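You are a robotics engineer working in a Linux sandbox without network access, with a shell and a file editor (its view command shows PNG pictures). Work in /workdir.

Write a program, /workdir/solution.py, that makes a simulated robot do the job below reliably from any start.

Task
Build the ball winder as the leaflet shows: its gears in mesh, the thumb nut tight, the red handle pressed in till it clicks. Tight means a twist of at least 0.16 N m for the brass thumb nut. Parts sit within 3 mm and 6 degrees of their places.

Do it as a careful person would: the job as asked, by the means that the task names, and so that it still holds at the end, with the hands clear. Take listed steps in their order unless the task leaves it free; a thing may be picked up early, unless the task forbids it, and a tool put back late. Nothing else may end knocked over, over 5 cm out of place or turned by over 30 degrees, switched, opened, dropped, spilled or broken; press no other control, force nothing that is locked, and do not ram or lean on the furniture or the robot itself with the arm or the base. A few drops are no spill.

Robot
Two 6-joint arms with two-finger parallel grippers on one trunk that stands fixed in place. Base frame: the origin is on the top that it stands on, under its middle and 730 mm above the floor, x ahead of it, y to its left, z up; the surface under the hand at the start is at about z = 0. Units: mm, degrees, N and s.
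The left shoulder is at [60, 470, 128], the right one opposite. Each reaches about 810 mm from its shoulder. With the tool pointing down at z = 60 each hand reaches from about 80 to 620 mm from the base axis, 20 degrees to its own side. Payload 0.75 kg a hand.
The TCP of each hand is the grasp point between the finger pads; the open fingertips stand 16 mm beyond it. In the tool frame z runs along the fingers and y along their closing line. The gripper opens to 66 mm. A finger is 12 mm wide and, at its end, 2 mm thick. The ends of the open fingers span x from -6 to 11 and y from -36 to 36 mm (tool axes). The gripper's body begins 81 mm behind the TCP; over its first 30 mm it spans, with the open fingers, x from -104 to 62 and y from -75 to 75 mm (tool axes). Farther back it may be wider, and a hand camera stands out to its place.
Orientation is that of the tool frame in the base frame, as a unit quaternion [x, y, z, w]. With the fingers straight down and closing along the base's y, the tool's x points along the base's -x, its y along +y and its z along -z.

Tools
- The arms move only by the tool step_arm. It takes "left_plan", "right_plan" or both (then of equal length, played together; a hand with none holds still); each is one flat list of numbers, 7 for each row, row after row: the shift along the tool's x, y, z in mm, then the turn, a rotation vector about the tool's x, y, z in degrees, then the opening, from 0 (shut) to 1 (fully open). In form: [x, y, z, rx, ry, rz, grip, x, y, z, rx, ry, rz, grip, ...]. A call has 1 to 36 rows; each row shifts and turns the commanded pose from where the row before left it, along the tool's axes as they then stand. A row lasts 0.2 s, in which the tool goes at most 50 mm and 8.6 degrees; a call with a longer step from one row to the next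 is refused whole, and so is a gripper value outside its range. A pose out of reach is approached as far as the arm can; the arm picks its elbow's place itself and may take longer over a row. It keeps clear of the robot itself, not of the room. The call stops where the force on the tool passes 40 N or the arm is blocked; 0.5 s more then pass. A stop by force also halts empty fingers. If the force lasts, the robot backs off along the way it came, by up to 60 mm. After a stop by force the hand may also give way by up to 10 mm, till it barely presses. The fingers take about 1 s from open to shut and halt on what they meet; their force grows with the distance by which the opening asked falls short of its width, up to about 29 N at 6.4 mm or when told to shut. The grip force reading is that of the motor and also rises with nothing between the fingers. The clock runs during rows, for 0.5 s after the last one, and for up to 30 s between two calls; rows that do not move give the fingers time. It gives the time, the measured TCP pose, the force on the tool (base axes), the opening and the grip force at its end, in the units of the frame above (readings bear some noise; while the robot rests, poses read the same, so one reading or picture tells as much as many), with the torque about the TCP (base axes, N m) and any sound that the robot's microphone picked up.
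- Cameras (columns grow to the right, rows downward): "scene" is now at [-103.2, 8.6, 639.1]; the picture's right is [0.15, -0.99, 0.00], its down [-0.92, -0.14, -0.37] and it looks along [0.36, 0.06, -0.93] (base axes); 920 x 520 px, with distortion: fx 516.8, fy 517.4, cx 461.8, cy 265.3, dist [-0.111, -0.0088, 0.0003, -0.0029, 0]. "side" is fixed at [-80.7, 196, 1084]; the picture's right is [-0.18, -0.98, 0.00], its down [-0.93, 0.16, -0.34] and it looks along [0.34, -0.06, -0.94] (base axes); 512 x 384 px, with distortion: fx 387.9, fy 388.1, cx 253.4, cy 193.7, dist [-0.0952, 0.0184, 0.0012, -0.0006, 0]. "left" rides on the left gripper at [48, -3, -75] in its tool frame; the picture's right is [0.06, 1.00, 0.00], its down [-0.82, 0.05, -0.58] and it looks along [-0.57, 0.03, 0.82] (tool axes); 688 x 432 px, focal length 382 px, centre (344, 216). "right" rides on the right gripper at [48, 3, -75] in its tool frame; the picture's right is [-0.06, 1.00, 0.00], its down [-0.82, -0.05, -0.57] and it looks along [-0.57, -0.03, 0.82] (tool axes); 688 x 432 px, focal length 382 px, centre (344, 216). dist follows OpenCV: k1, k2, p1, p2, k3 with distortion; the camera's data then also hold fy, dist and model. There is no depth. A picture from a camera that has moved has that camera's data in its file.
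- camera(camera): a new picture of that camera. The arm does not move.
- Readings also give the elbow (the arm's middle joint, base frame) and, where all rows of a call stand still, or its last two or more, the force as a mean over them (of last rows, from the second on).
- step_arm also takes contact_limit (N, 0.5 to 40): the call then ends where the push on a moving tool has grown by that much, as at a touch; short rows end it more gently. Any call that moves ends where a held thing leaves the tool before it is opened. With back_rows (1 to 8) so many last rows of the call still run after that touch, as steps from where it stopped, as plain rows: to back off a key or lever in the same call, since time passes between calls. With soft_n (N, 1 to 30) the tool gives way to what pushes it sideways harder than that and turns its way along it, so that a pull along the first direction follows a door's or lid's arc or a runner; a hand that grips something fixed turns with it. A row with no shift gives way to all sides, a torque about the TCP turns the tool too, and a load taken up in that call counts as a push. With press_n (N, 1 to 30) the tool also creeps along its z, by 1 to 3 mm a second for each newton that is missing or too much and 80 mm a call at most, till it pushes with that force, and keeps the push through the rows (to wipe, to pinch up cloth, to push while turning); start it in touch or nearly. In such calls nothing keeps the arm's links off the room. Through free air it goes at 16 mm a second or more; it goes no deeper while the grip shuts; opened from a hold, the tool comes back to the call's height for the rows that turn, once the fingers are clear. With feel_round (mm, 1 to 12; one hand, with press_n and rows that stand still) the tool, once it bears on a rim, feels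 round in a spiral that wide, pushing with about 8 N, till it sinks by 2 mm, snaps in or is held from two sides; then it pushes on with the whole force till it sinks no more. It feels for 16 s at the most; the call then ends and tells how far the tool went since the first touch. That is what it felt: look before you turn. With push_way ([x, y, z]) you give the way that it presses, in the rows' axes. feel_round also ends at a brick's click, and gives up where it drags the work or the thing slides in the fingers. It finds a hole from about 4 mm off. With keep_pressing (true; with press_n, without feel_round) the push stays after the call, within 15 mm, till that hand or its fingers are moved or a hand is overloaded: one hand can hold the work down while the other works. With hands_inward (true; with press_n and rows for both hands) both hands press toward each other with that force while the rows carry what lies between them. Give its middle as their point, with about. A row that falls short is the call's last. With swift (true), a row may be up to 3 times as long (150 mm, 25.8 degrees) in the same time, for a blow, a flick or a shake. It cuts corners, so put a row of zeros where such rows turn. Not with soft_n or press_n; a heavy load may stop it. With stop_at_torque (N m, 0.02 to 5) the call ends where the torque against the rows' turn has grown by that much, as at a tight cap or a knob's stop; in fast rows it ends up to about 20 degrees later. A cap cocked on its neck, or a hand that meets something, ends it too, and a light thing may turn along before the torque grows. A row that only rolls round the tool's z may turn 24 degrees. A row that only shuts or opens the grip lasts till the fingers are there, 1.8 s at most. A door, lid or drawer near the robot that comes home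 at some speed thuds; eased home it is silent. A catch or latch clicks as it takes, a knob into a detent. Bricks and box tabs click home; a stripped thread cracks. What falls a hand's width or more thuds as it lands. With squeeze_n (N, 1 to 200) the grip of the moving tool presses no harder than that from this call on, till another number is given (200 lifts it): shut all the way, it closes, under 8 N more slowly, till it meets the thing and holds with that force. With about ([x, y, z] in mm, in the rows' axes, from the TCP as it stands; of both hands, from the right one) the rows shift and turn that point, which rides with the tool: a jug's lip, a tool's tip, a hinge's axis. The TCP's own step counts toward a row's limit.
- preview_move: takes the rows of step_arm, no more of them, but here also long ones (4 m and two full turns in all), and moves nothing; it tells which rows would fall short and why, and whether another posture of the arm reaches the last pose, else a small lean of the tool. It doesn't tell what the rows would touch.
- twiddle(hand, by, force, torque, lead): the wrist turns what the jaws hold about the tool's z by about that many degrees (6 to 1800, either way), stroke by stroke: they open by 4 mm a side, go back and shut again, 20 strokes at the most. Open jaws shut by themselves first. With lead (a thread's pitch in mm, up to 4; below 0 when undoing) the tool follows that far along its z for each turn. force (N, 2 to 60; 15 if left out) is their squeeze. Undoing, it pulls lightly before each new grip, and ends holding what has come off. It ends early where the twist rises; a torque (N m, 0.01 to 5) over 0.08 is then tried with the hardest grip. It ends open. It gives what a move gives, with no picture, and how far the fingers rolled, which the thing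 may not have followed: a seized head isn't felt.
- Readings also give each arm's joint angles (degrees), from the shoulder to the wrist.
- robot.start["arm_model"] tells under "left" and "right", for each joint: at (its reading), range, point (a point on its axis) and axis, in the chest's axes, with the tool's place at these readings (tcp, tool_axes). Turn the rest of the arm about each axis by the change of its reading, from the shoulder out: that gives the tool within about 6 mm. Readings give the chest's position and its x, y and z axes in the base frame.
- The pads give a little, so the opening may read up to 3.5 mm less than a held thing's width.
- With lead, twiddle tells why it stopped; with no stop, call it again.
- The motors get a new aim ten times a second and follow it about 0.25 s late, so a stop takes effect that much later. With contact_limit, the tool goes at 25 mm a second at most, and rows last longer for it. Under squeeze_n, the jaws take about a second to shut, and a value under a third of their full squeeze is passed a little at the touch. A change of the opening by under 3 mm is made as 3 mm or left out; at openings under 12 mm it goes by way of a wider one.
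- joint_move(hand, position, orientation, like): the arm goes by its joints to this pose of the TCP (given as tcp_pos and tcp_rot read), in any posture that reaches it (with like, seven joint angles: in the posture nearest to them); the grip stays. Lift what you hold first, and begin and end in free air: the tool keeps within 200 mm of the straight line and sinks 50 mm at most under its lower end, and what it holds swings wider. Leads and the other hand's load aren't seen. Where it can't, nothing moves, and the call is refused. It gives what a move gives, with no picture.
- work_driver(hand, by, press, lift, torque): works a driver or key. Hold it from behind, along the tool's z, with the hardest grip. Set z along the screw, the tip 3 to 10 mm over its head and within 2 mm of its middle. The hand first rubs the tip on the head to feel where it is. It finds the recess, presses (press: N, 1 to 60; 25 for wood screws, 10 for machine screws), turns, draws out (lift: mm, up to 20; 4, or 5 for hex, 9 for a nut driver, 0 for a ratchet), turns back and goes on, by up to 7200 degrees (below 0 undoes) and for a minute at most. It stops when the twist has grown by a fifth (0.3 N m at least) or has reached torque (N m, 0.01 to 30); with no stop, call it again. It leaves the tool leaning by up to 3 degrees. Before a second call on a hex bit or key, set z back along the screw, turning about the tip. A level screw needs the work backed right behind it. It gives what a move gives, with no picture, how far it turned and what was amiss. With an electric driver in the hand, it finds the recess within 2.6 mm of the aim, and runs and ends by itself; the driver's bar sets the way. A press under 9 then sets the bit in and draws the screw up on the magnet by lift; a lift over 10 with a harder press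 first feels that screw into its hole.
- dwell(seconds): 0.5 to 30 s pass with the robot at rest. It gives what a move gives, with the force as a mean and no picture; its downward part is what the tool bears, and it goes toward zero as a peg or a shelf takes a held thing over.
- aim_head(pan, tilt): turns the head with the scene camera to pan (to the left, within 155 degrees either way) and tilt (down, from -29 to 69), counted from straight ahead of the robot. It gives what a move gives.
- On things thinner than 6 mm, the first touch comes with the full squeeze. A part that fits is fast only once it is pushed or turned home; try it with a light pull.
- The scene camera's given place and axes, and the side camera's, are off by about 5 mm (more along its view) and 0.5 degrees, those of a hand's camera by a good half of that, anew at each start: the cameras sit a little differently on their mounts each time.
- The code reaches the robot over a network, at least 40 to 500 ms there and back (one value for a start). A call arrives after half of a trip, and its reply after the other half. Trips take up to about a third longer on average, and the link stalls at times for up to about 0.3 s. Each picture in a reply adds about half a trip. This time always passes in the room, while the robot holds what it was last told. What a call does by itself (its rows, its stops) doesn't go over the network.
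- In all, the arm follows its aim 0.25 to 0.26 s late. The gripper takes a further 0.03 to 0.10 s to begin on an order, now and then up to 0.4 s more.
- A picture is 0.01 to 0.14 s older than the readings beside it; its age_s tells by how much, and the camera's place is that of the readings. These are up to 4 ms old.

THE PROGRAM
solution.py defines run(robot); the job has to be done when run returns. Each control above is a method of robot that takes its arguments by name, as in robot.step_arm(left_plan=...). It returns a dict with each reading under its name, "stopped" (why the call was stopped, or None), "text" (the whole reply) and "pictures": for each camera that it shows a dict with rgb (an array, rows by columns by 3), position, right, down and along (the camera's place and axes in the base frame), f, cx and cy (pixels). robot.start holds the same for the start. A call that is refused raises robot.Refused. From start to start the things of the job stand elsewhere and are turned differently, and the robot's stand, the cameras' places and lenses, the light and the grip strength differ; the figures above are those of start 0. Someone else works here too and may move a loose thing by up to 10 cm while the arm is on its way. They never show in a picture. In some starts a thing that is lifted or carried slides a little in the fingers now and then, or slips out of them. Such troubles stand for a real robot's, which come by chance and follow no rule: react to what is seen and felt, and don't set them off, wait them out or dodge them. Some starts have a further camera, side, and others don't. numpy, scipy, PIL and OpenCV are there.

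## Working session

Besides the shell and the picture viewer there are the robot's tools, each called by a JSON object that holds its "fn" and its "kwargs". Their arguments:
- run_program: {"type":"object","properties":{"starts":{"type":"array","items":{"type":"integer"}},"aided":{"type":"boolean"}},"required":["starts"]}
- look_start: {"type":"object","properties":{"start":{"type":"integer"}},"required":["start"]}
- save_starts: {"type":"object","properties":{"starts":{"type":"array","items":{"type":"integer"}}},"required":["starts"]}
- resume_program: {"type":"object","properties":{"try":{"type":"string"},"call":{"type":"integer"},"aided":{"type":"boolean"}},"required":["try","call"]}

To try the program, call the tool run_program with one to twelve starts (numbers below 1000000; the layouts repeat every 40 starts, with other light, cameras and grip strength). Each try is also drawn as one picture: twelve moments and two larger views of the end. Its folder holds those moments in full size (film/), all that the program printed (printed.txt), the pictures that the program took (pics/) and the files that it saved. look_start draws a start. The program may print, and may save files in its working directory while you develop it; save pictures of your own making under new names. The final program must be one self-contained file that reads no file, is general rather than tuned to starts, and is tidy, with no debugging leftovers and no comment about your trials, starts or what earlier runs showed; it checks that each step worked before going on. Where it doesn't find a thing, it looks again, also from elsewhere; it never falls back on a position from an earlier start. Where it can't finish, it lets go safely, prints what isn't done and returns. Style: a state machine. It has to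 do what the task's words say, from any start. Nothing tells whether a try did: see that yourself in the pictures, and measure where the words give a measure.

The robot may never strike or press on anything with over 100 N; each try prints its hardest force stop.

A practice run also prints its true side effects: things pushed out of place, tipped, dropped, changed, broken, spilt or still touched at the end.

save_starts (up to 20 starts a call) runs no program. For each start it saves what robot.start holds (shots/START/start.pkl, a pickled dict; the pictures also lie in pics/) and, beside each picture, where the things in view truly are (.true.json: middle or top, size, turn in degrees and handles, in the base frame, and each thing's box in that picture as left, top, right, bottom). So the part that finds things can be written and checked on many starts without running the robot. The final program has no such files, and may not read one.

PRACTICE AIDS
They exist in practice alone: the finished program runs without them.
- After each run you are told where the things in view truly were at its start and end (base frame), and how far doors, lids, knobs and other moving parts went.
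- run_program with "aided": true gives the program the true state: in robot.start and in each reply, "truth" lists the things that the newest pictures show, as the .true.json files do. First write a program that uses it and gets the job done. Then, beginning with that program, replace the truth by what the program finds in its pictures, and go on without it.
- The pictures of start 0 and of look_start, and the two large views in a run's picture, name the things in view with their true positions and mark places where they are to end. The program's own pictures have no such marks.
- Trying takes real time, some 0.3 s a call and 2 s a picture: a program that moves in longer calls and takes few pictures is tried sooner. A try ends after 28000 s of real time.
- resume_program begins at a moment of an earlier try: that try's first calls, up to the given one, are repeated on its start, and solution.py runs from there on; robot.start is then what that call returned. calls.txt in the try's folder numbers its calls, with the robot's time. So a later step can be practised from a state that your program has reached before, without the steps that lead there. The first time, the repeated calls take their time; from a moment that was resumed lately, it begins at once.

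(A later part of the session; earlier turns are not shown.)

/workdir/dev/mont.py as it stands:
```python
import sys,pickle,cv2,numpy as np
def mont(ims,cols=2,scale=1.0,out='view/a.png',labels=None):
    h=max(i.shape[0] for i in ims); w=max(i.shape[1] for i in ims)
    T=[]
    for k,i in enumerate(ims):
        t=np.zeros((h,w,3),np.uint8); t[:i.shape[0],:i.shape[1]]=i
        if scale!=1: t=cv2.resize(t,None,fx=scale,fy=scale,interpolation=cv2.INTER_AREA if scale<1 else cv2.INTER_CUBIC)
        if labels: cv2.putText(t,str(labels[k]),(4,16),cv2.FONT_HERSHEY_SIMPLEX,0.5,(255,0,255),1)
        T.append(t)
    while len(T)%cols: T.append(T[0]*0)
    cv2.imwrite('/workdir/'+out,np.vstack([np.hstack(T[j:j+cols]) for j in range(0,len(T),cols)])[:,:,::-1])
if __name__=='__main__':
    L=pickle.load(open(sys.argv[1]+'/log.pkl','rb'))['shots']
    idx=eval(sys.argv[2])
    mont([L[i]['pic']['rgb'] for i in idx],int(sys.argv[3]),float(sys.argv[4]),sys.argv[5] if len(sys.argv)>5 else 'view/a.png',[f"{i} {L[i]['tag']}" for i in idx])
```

View /workdir/view/a.png

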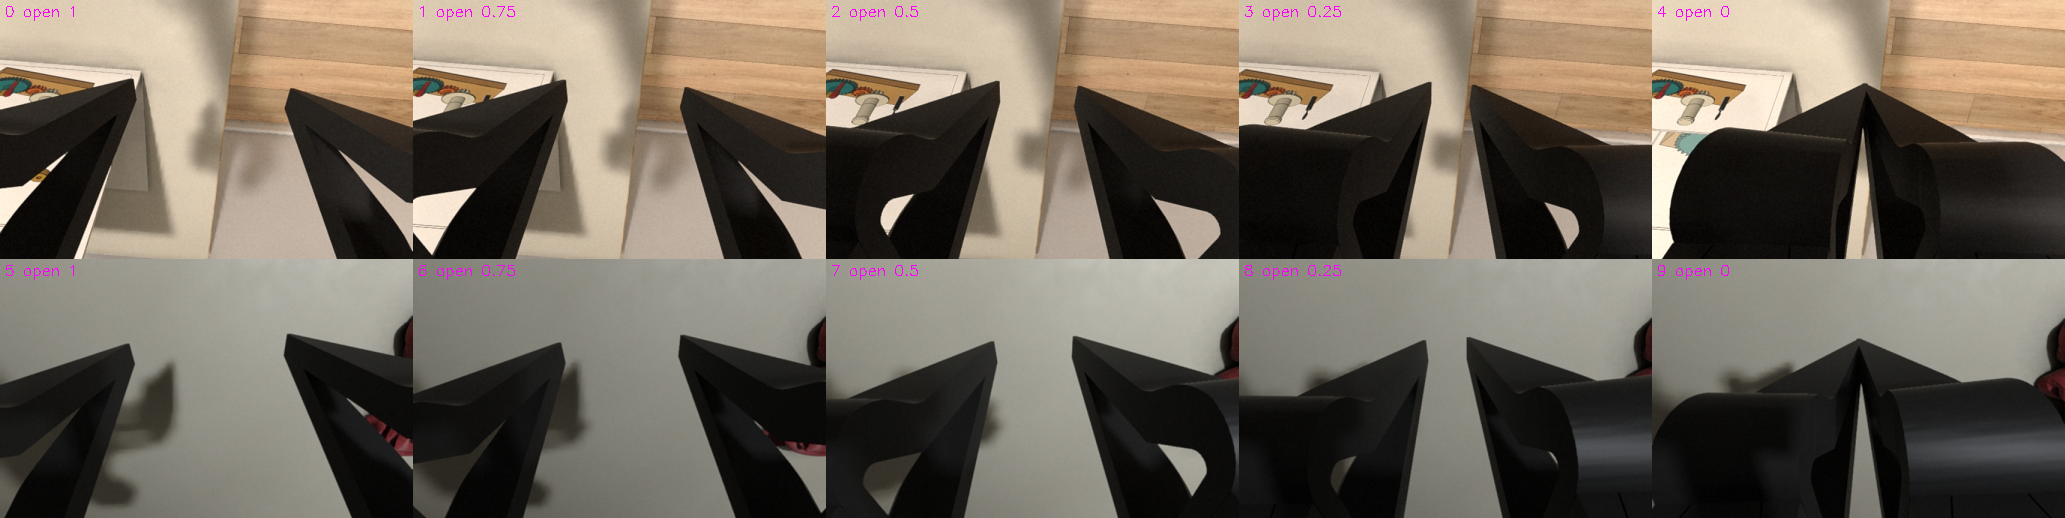

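View /workdir/view/b.png

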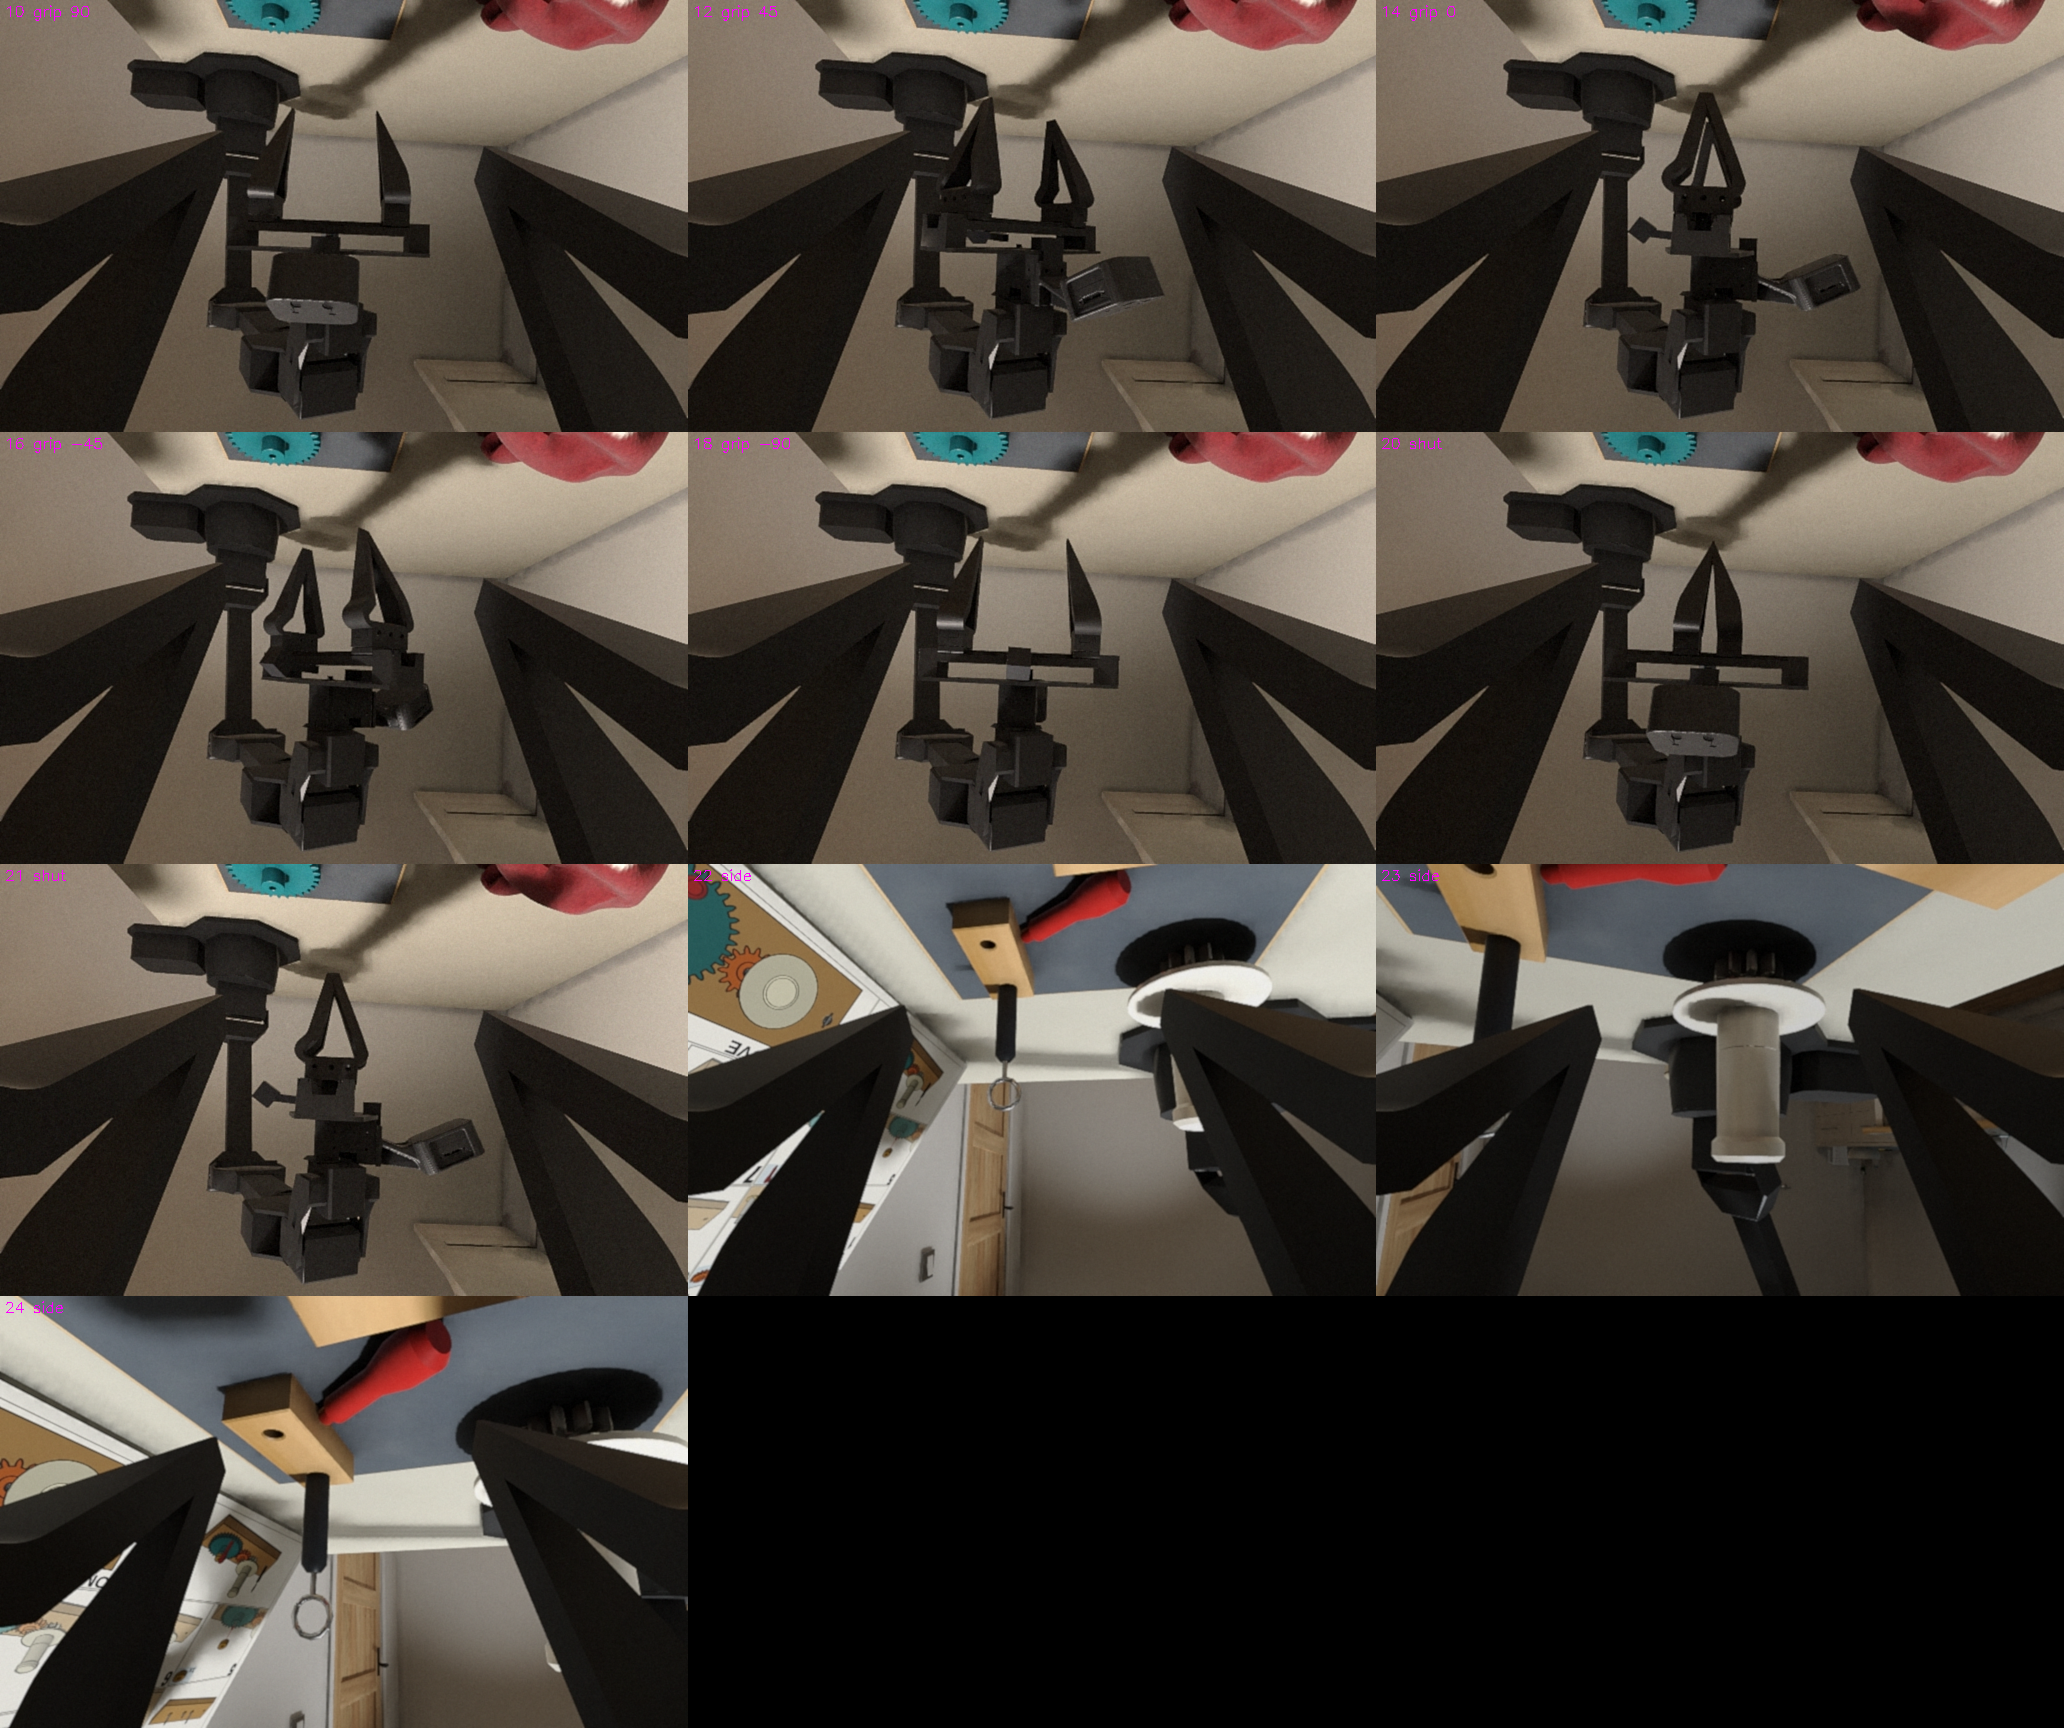

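View /workdir/view/c.png

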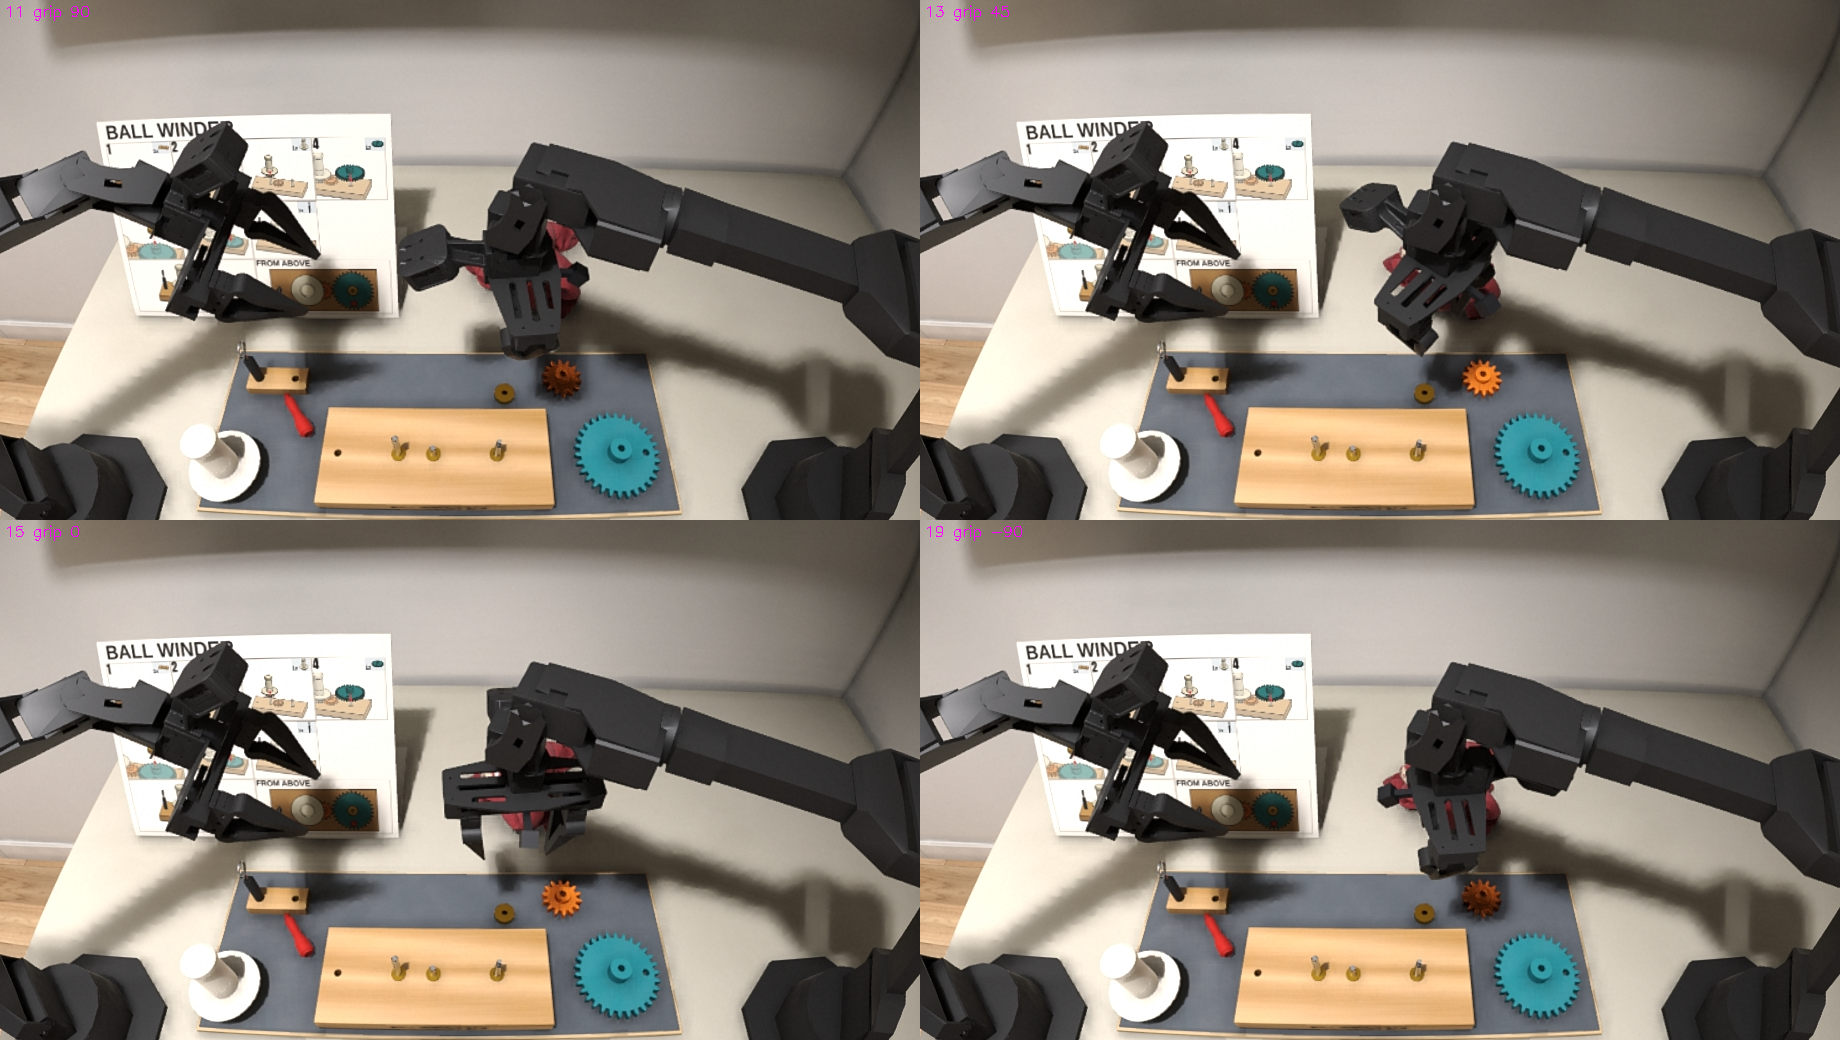

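```bash
cd /workdir; cat > dev/crop.py <<'EOF'
import sys,pickle,cv2,numpy as np
sys.path.insert(0,'/workdir/dev')
from mont import mont
def crop(rgb,x0,y0,w,h,s,gamma=1.0,grid=True):
    c=rgb[y0:y0+h,x0:x0+w]
    c=(255*(c/255.)**gamma).astype(np.uint8)
    c=cv2.resize(c,None,fx=s,fy=s,interpolation=cv2.INTER_CUBIC)
    if grid:
        for x in range((x0+19)//20*20,x0+w,20):
            X=int((x-x0+.5)*s); cv2.line(c,(X,0),(X,6),(255,0,255)); cv2.putText(c,str(x),(X-10,28),0,.35,(255,0,255))
        for y in range((y0+19)//20*20,y0+h,20):
            Y=int((y-y0+.5)*s); cv2.line(c,(0,Y),(6,Y),(255,0,255)); cv2.putText(c,str(y),(8,Y+4),0,.35,(255,0,255))
    return c
EOF
python3 -c "
import sys; sys.path.insert(0,'dev')
from crop import *
L=pickle.load(open('runs/004_start0/log.pkl','rb'))['shots']
M=pickle.load(open('runs/005_start0/log.pkl','rb'))['shots']
g=lambda i:L[i]['pic']['rgb']
mont([crop(g(17),300,0,170,190,4,.8),crop(g(18),340,0,170,240,3,.8),crop(g(7),250,90,190,190,4,.7),crop(g(3),220,20,190,190,4,.7),crop(g(22),270,0,170,190,4,.8),crop(g(10),280,60,150,150,5,.6)],3)
mont([crop(M[23]['pic']['rgb'],270,40,200,280,3,.5),crop(M[24]['pic']['rgb'],220,70,200,280,3,.6),crop(g(8),260,0,240,190,3,.7)],3,out='view/b.png')
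"
```

```text
(no output)
```

View /workdir/view/a.png

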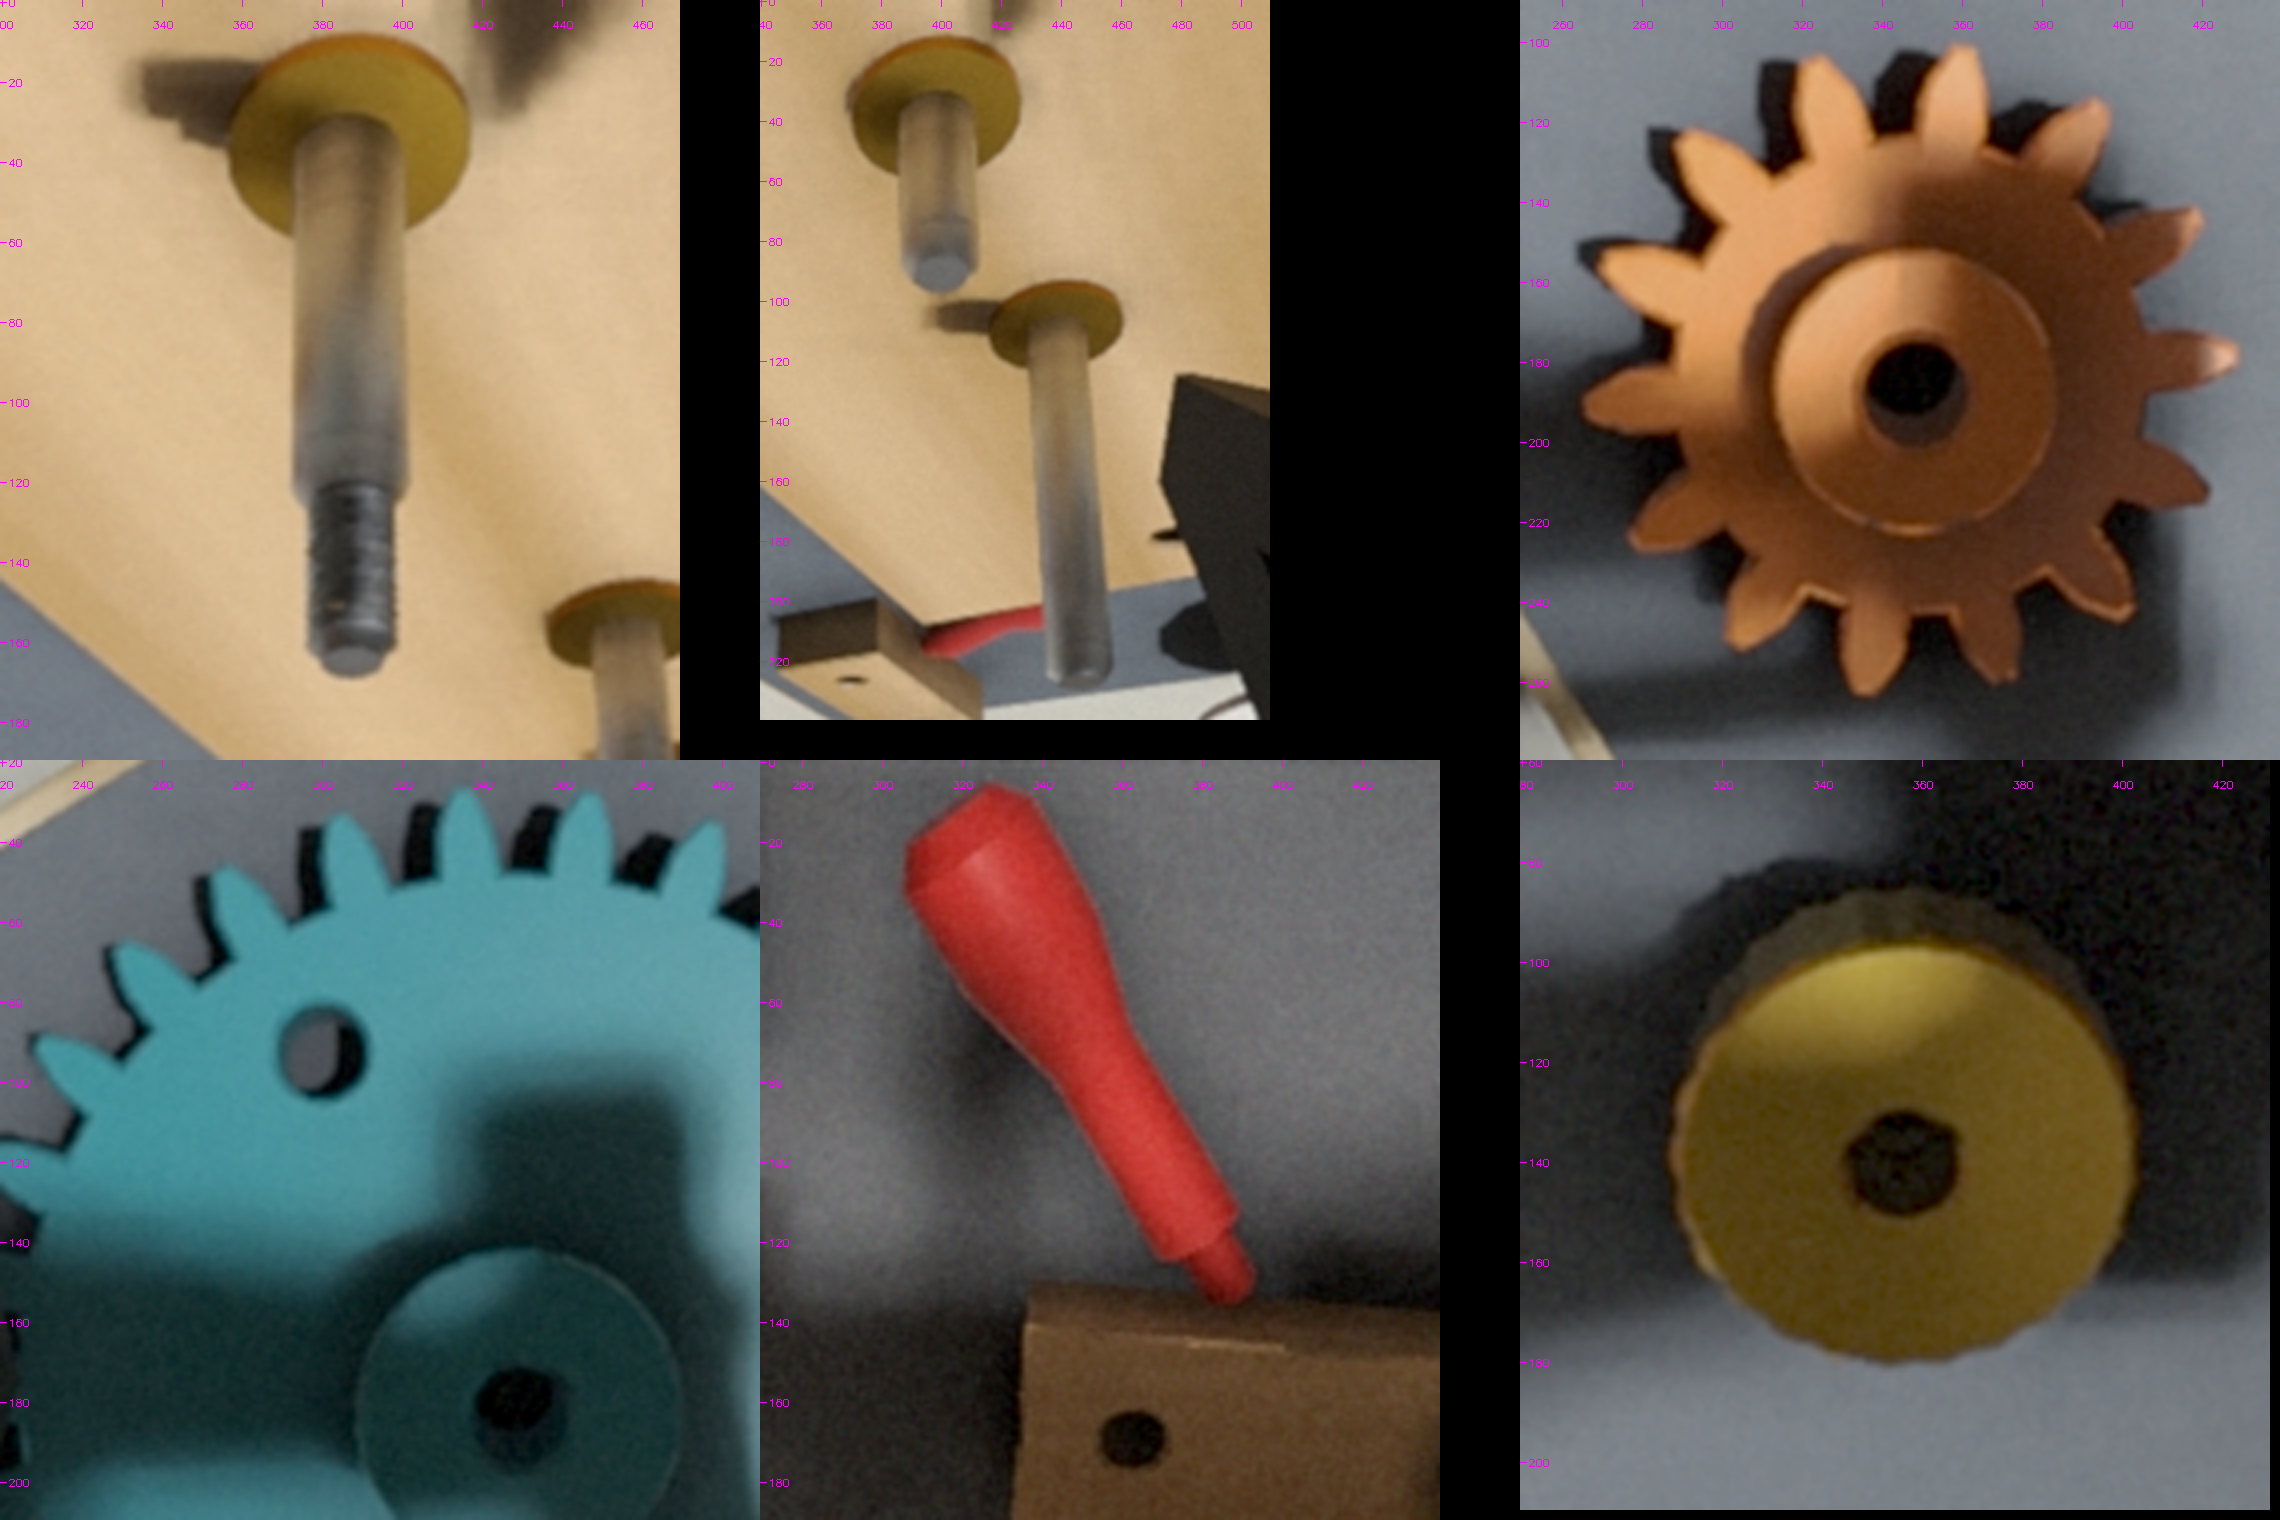

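View /workdir/view/b.png

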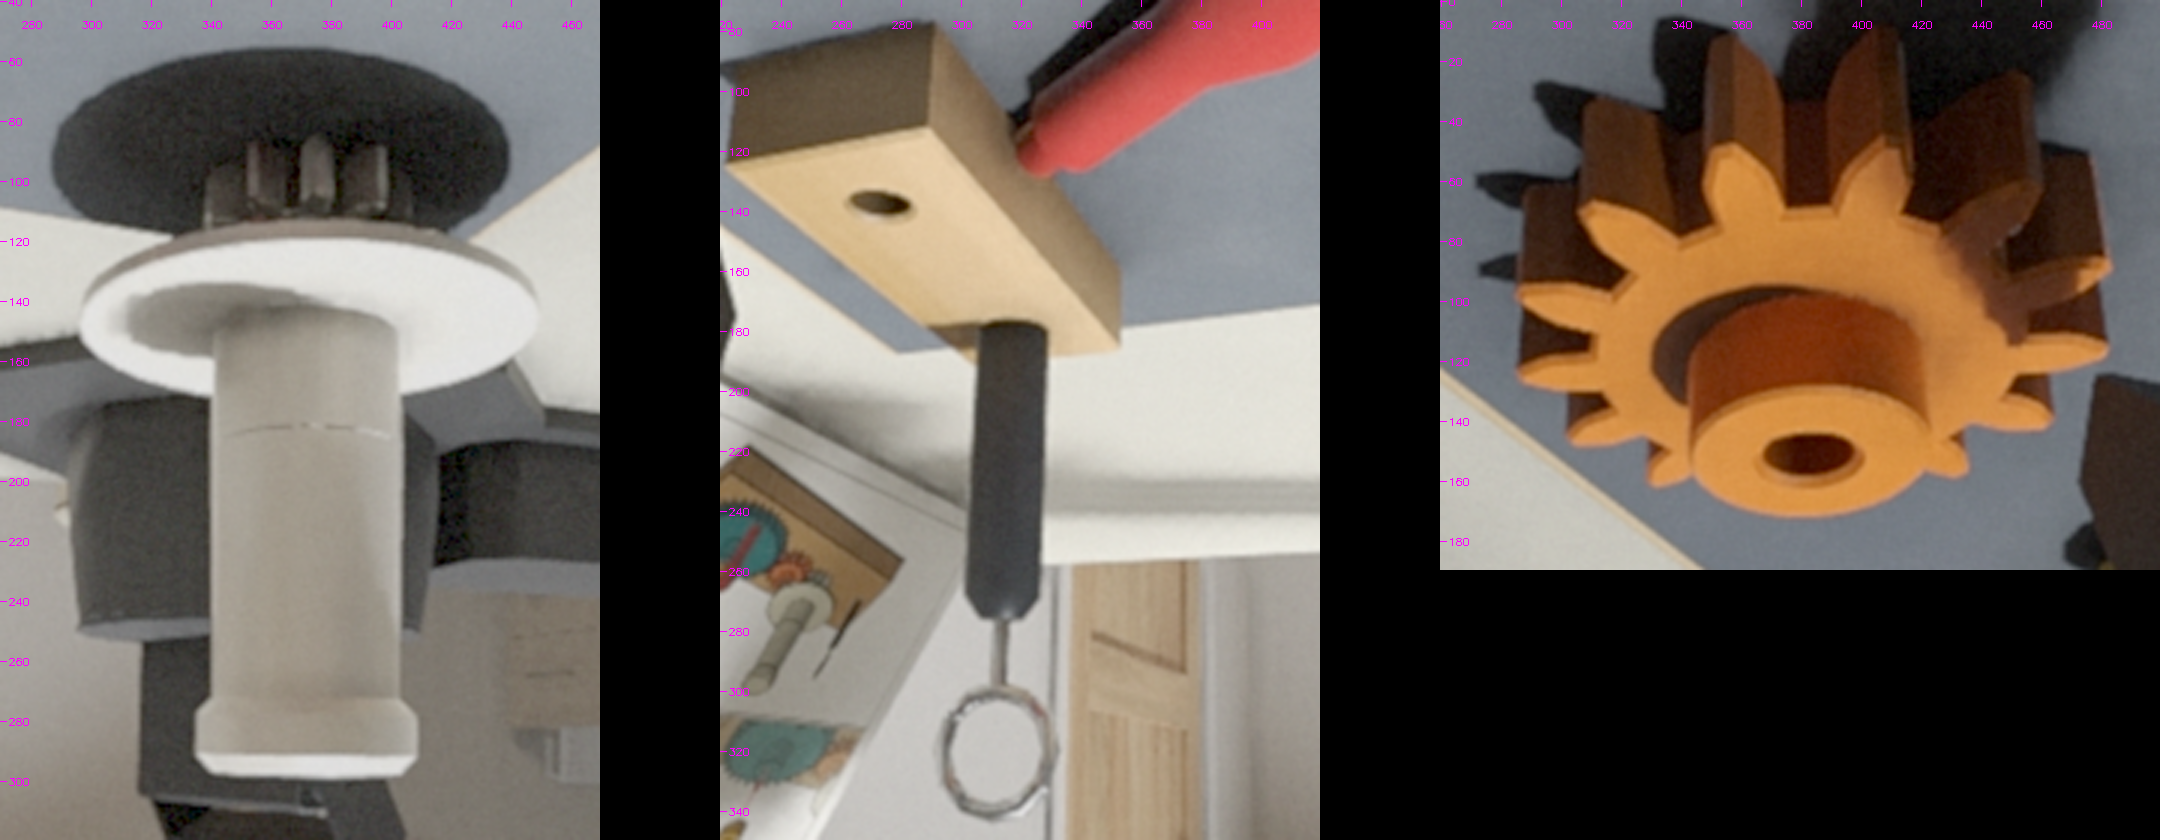

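```bash
cd /workdir; mkdir -p src; cat > src/a_geometry.py <<'EOF'
# ---------------------------------------------------------------- poses

def unit(v):
    v = np.asarray(v, float)
    return v / np.maximum(np.linalg.norm(v, axis=-1, keepdims=True), 1e-12)


def frame(shift=(0, 0, 0), turn=(0, 0, 0)):
    """A 4 x 4 pose from a shift in mm and a rotation vector in degrees."""
    pose = np.eye(4)
    pose[:3, :3] = cv2.Rodrigues(np.radians(np.asarray(turn, float)))[0]
    pose[:3, 3] = shift
    return pose


def inverse(pose):
    back = np.eye(4)
    back[:3, :3] = pose[:3, :3].T
    back[:3, 3] = -pose[:3, :3].T @ pose[:3, 3]
    return back


def carry(pose, points):
    return np.asarray(points, float) @ pose[:3, :3].T + pose[:3, 3]


def turn_of(pose):
    return Rotation.from_matrix(pose[:3, :3]).as_rotvec(degrees=True)


def twist_of(pose):
    return np.r_[pose[:3, 3], turn_of(pose)]


def nudged(pose, twist):
    """The pose shifted and turned along its own axes."""
    return pose @ frame(twist[:3], twist[3:])


def shifted(pose, shift):
    """The pose shifted along the outer axes."""
    return frame(shift) @ pose


def wrap(angle, period=360.0):
    return (angle + period / 2) % period - period / 2


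def bearing(v):
    return float(np.degrees(np.arctan2(v[1], v[0])))


def heading(angle):
    return np.array([np.cos(np.radians(angle)), np.sin(np.radians(angle)), 0.0])


def angle_between(a, b):
    return float(np.degrees(np.arccos(np.clip(unit(a) @ unit(b), -1, 1))))


def swing(a, b):
    """The shortest turn that takes direction a to direction b."""
    return frame(turn=unit(np.cross(a, b)) * angle_between(a, b))


def hand_pose(place, yaw, tilt=0.0, roll=0.0):
    """Fingers down, the hand camera looking towards yaw; tilt lifts its view."""
    return (frame(place, (0, 0, yaw)) @ frame(turn=(0, -tilt, 0))
            @ frame(turn=(roll, 0, 0)) @ np.diag([-1.0, 1, -1, 1]))
EOF
cat > dev/base.py <<'EOF'
import numpy as np, cv2, pickle, sys, json, glob
from scipy.spatial.transform import Rotation
from scipy.optimize import least_squares
from scipy import ndimage
np.set_printoptions(precision=2,suppress=True,linewidth=200)
sys.path.insert(0,'/workdir/dev')
from mont import mont
from crop import crop
exec(open('/workdir/src/a_geometry.py').read())
def tcp(r,h):
    T=np.eye(4); T[:3,:3]=Rotation.from_quat(r[h+'_tcp_rot']).as_matrix(); T[:3,3]=r[h+'_tcp_pos']; return T
def campose(p):
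    T=np.eye(4); U,_,V=np.linalg.svd(np.c_[p['right'],p['down'],p['along']]); T[:3,:3]=U@V; T[:3,3]=p['position']; return T
EOF
python3 -c "
exec(open('dev/base.py').read())
M=pickle.load(open('runs/005_start0/log.pkl','rb'))['shots']
for h in ('left','right'):
    A=[twist_of(inverse(tcp(s,h))@campose(s['pictures'][h])) for s in (pickle.load(open(f'shots/{i}/start.pkl','rb')) for i in range(40))]
    print(h,np.mean(A,0),np.std(A,0))
for s in M[:10]: print(s['cam'],twist_of(inverse(tcp(s['r'],s['cam']))@campose(s['pic'])))
L=pickle.load(open('runs/004_start0/log.pkl','rb'))['shots']
for s in L[1:19:3]: print(s['cam'],twist_of(inverse(tcp(s['r'],s['cam']))@campose(s['pic'])))
mont([crop(M[i]['pic']['rgb'],0,100,688,332,1,.5) for i in (5,7,8,9)]+[crop(M[5]['pic']['rgb'],170,120,86,80,4,.5),crop(M[8]['pic']['rgb'],280,110,130,80,4,.5)],2)
"
```

```text
left [ 47.06  -3.72 -75.07 -28.08 -26.42  83.64] [0.26 0.18 0.29 0.07 0.08 0.05]
right [ 47.67   3.1  -75.59 -26.84 -28.51  90.21] [0.19 0.16 0.19 0.08 0.09 0.06]
left [ 46.84  -3.41 -75.02 -28.05 -26.42  83.7 ]
left [ 46.98  -3.71 -75.2  -28.04 -26.42  83.63]
left [ 46.7   -3.79 -74.93 -28.03 -26.32  83.65]
left [ 47.31  -3.7  -75.17 -27.99 -26.36  83.63]
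left [ 47.28  -3.7  -75.2  -27.97 -26.42  83.61]
right [ 47.58   2.66 -75.76 -26.89 -28.38  90.17]
right [ 47.66   2.66 -75.77 -26.95 -28.45  90.19]
right [ 47.66   2.66 -75.77 -26.92 -28.43  90.19]
right [ 47.61   2.86 -75.48 -26.95 -28.43  90.18]
right [ 47.81   3.06 -75.68 -26.93 -28.46  90.18]
right [ 47.76   3.19 -75.52 -26.92 -28.44  90.23]
right [ 47.48   3.08 -75.65 -26.85 -28.54  90.35]
right [ 47.85   3.08 -75.97 -26.91 -28.47  90.2 ]
right [ 47.72   2.8  -75.36 -26.96 -28.43  90.22]
right [ 47.79   3.02 -75.34 -26.91 -28.51  90.24]
right [ 47.7    2.97 -75.73 -26.86 -28.44  90.12]
```

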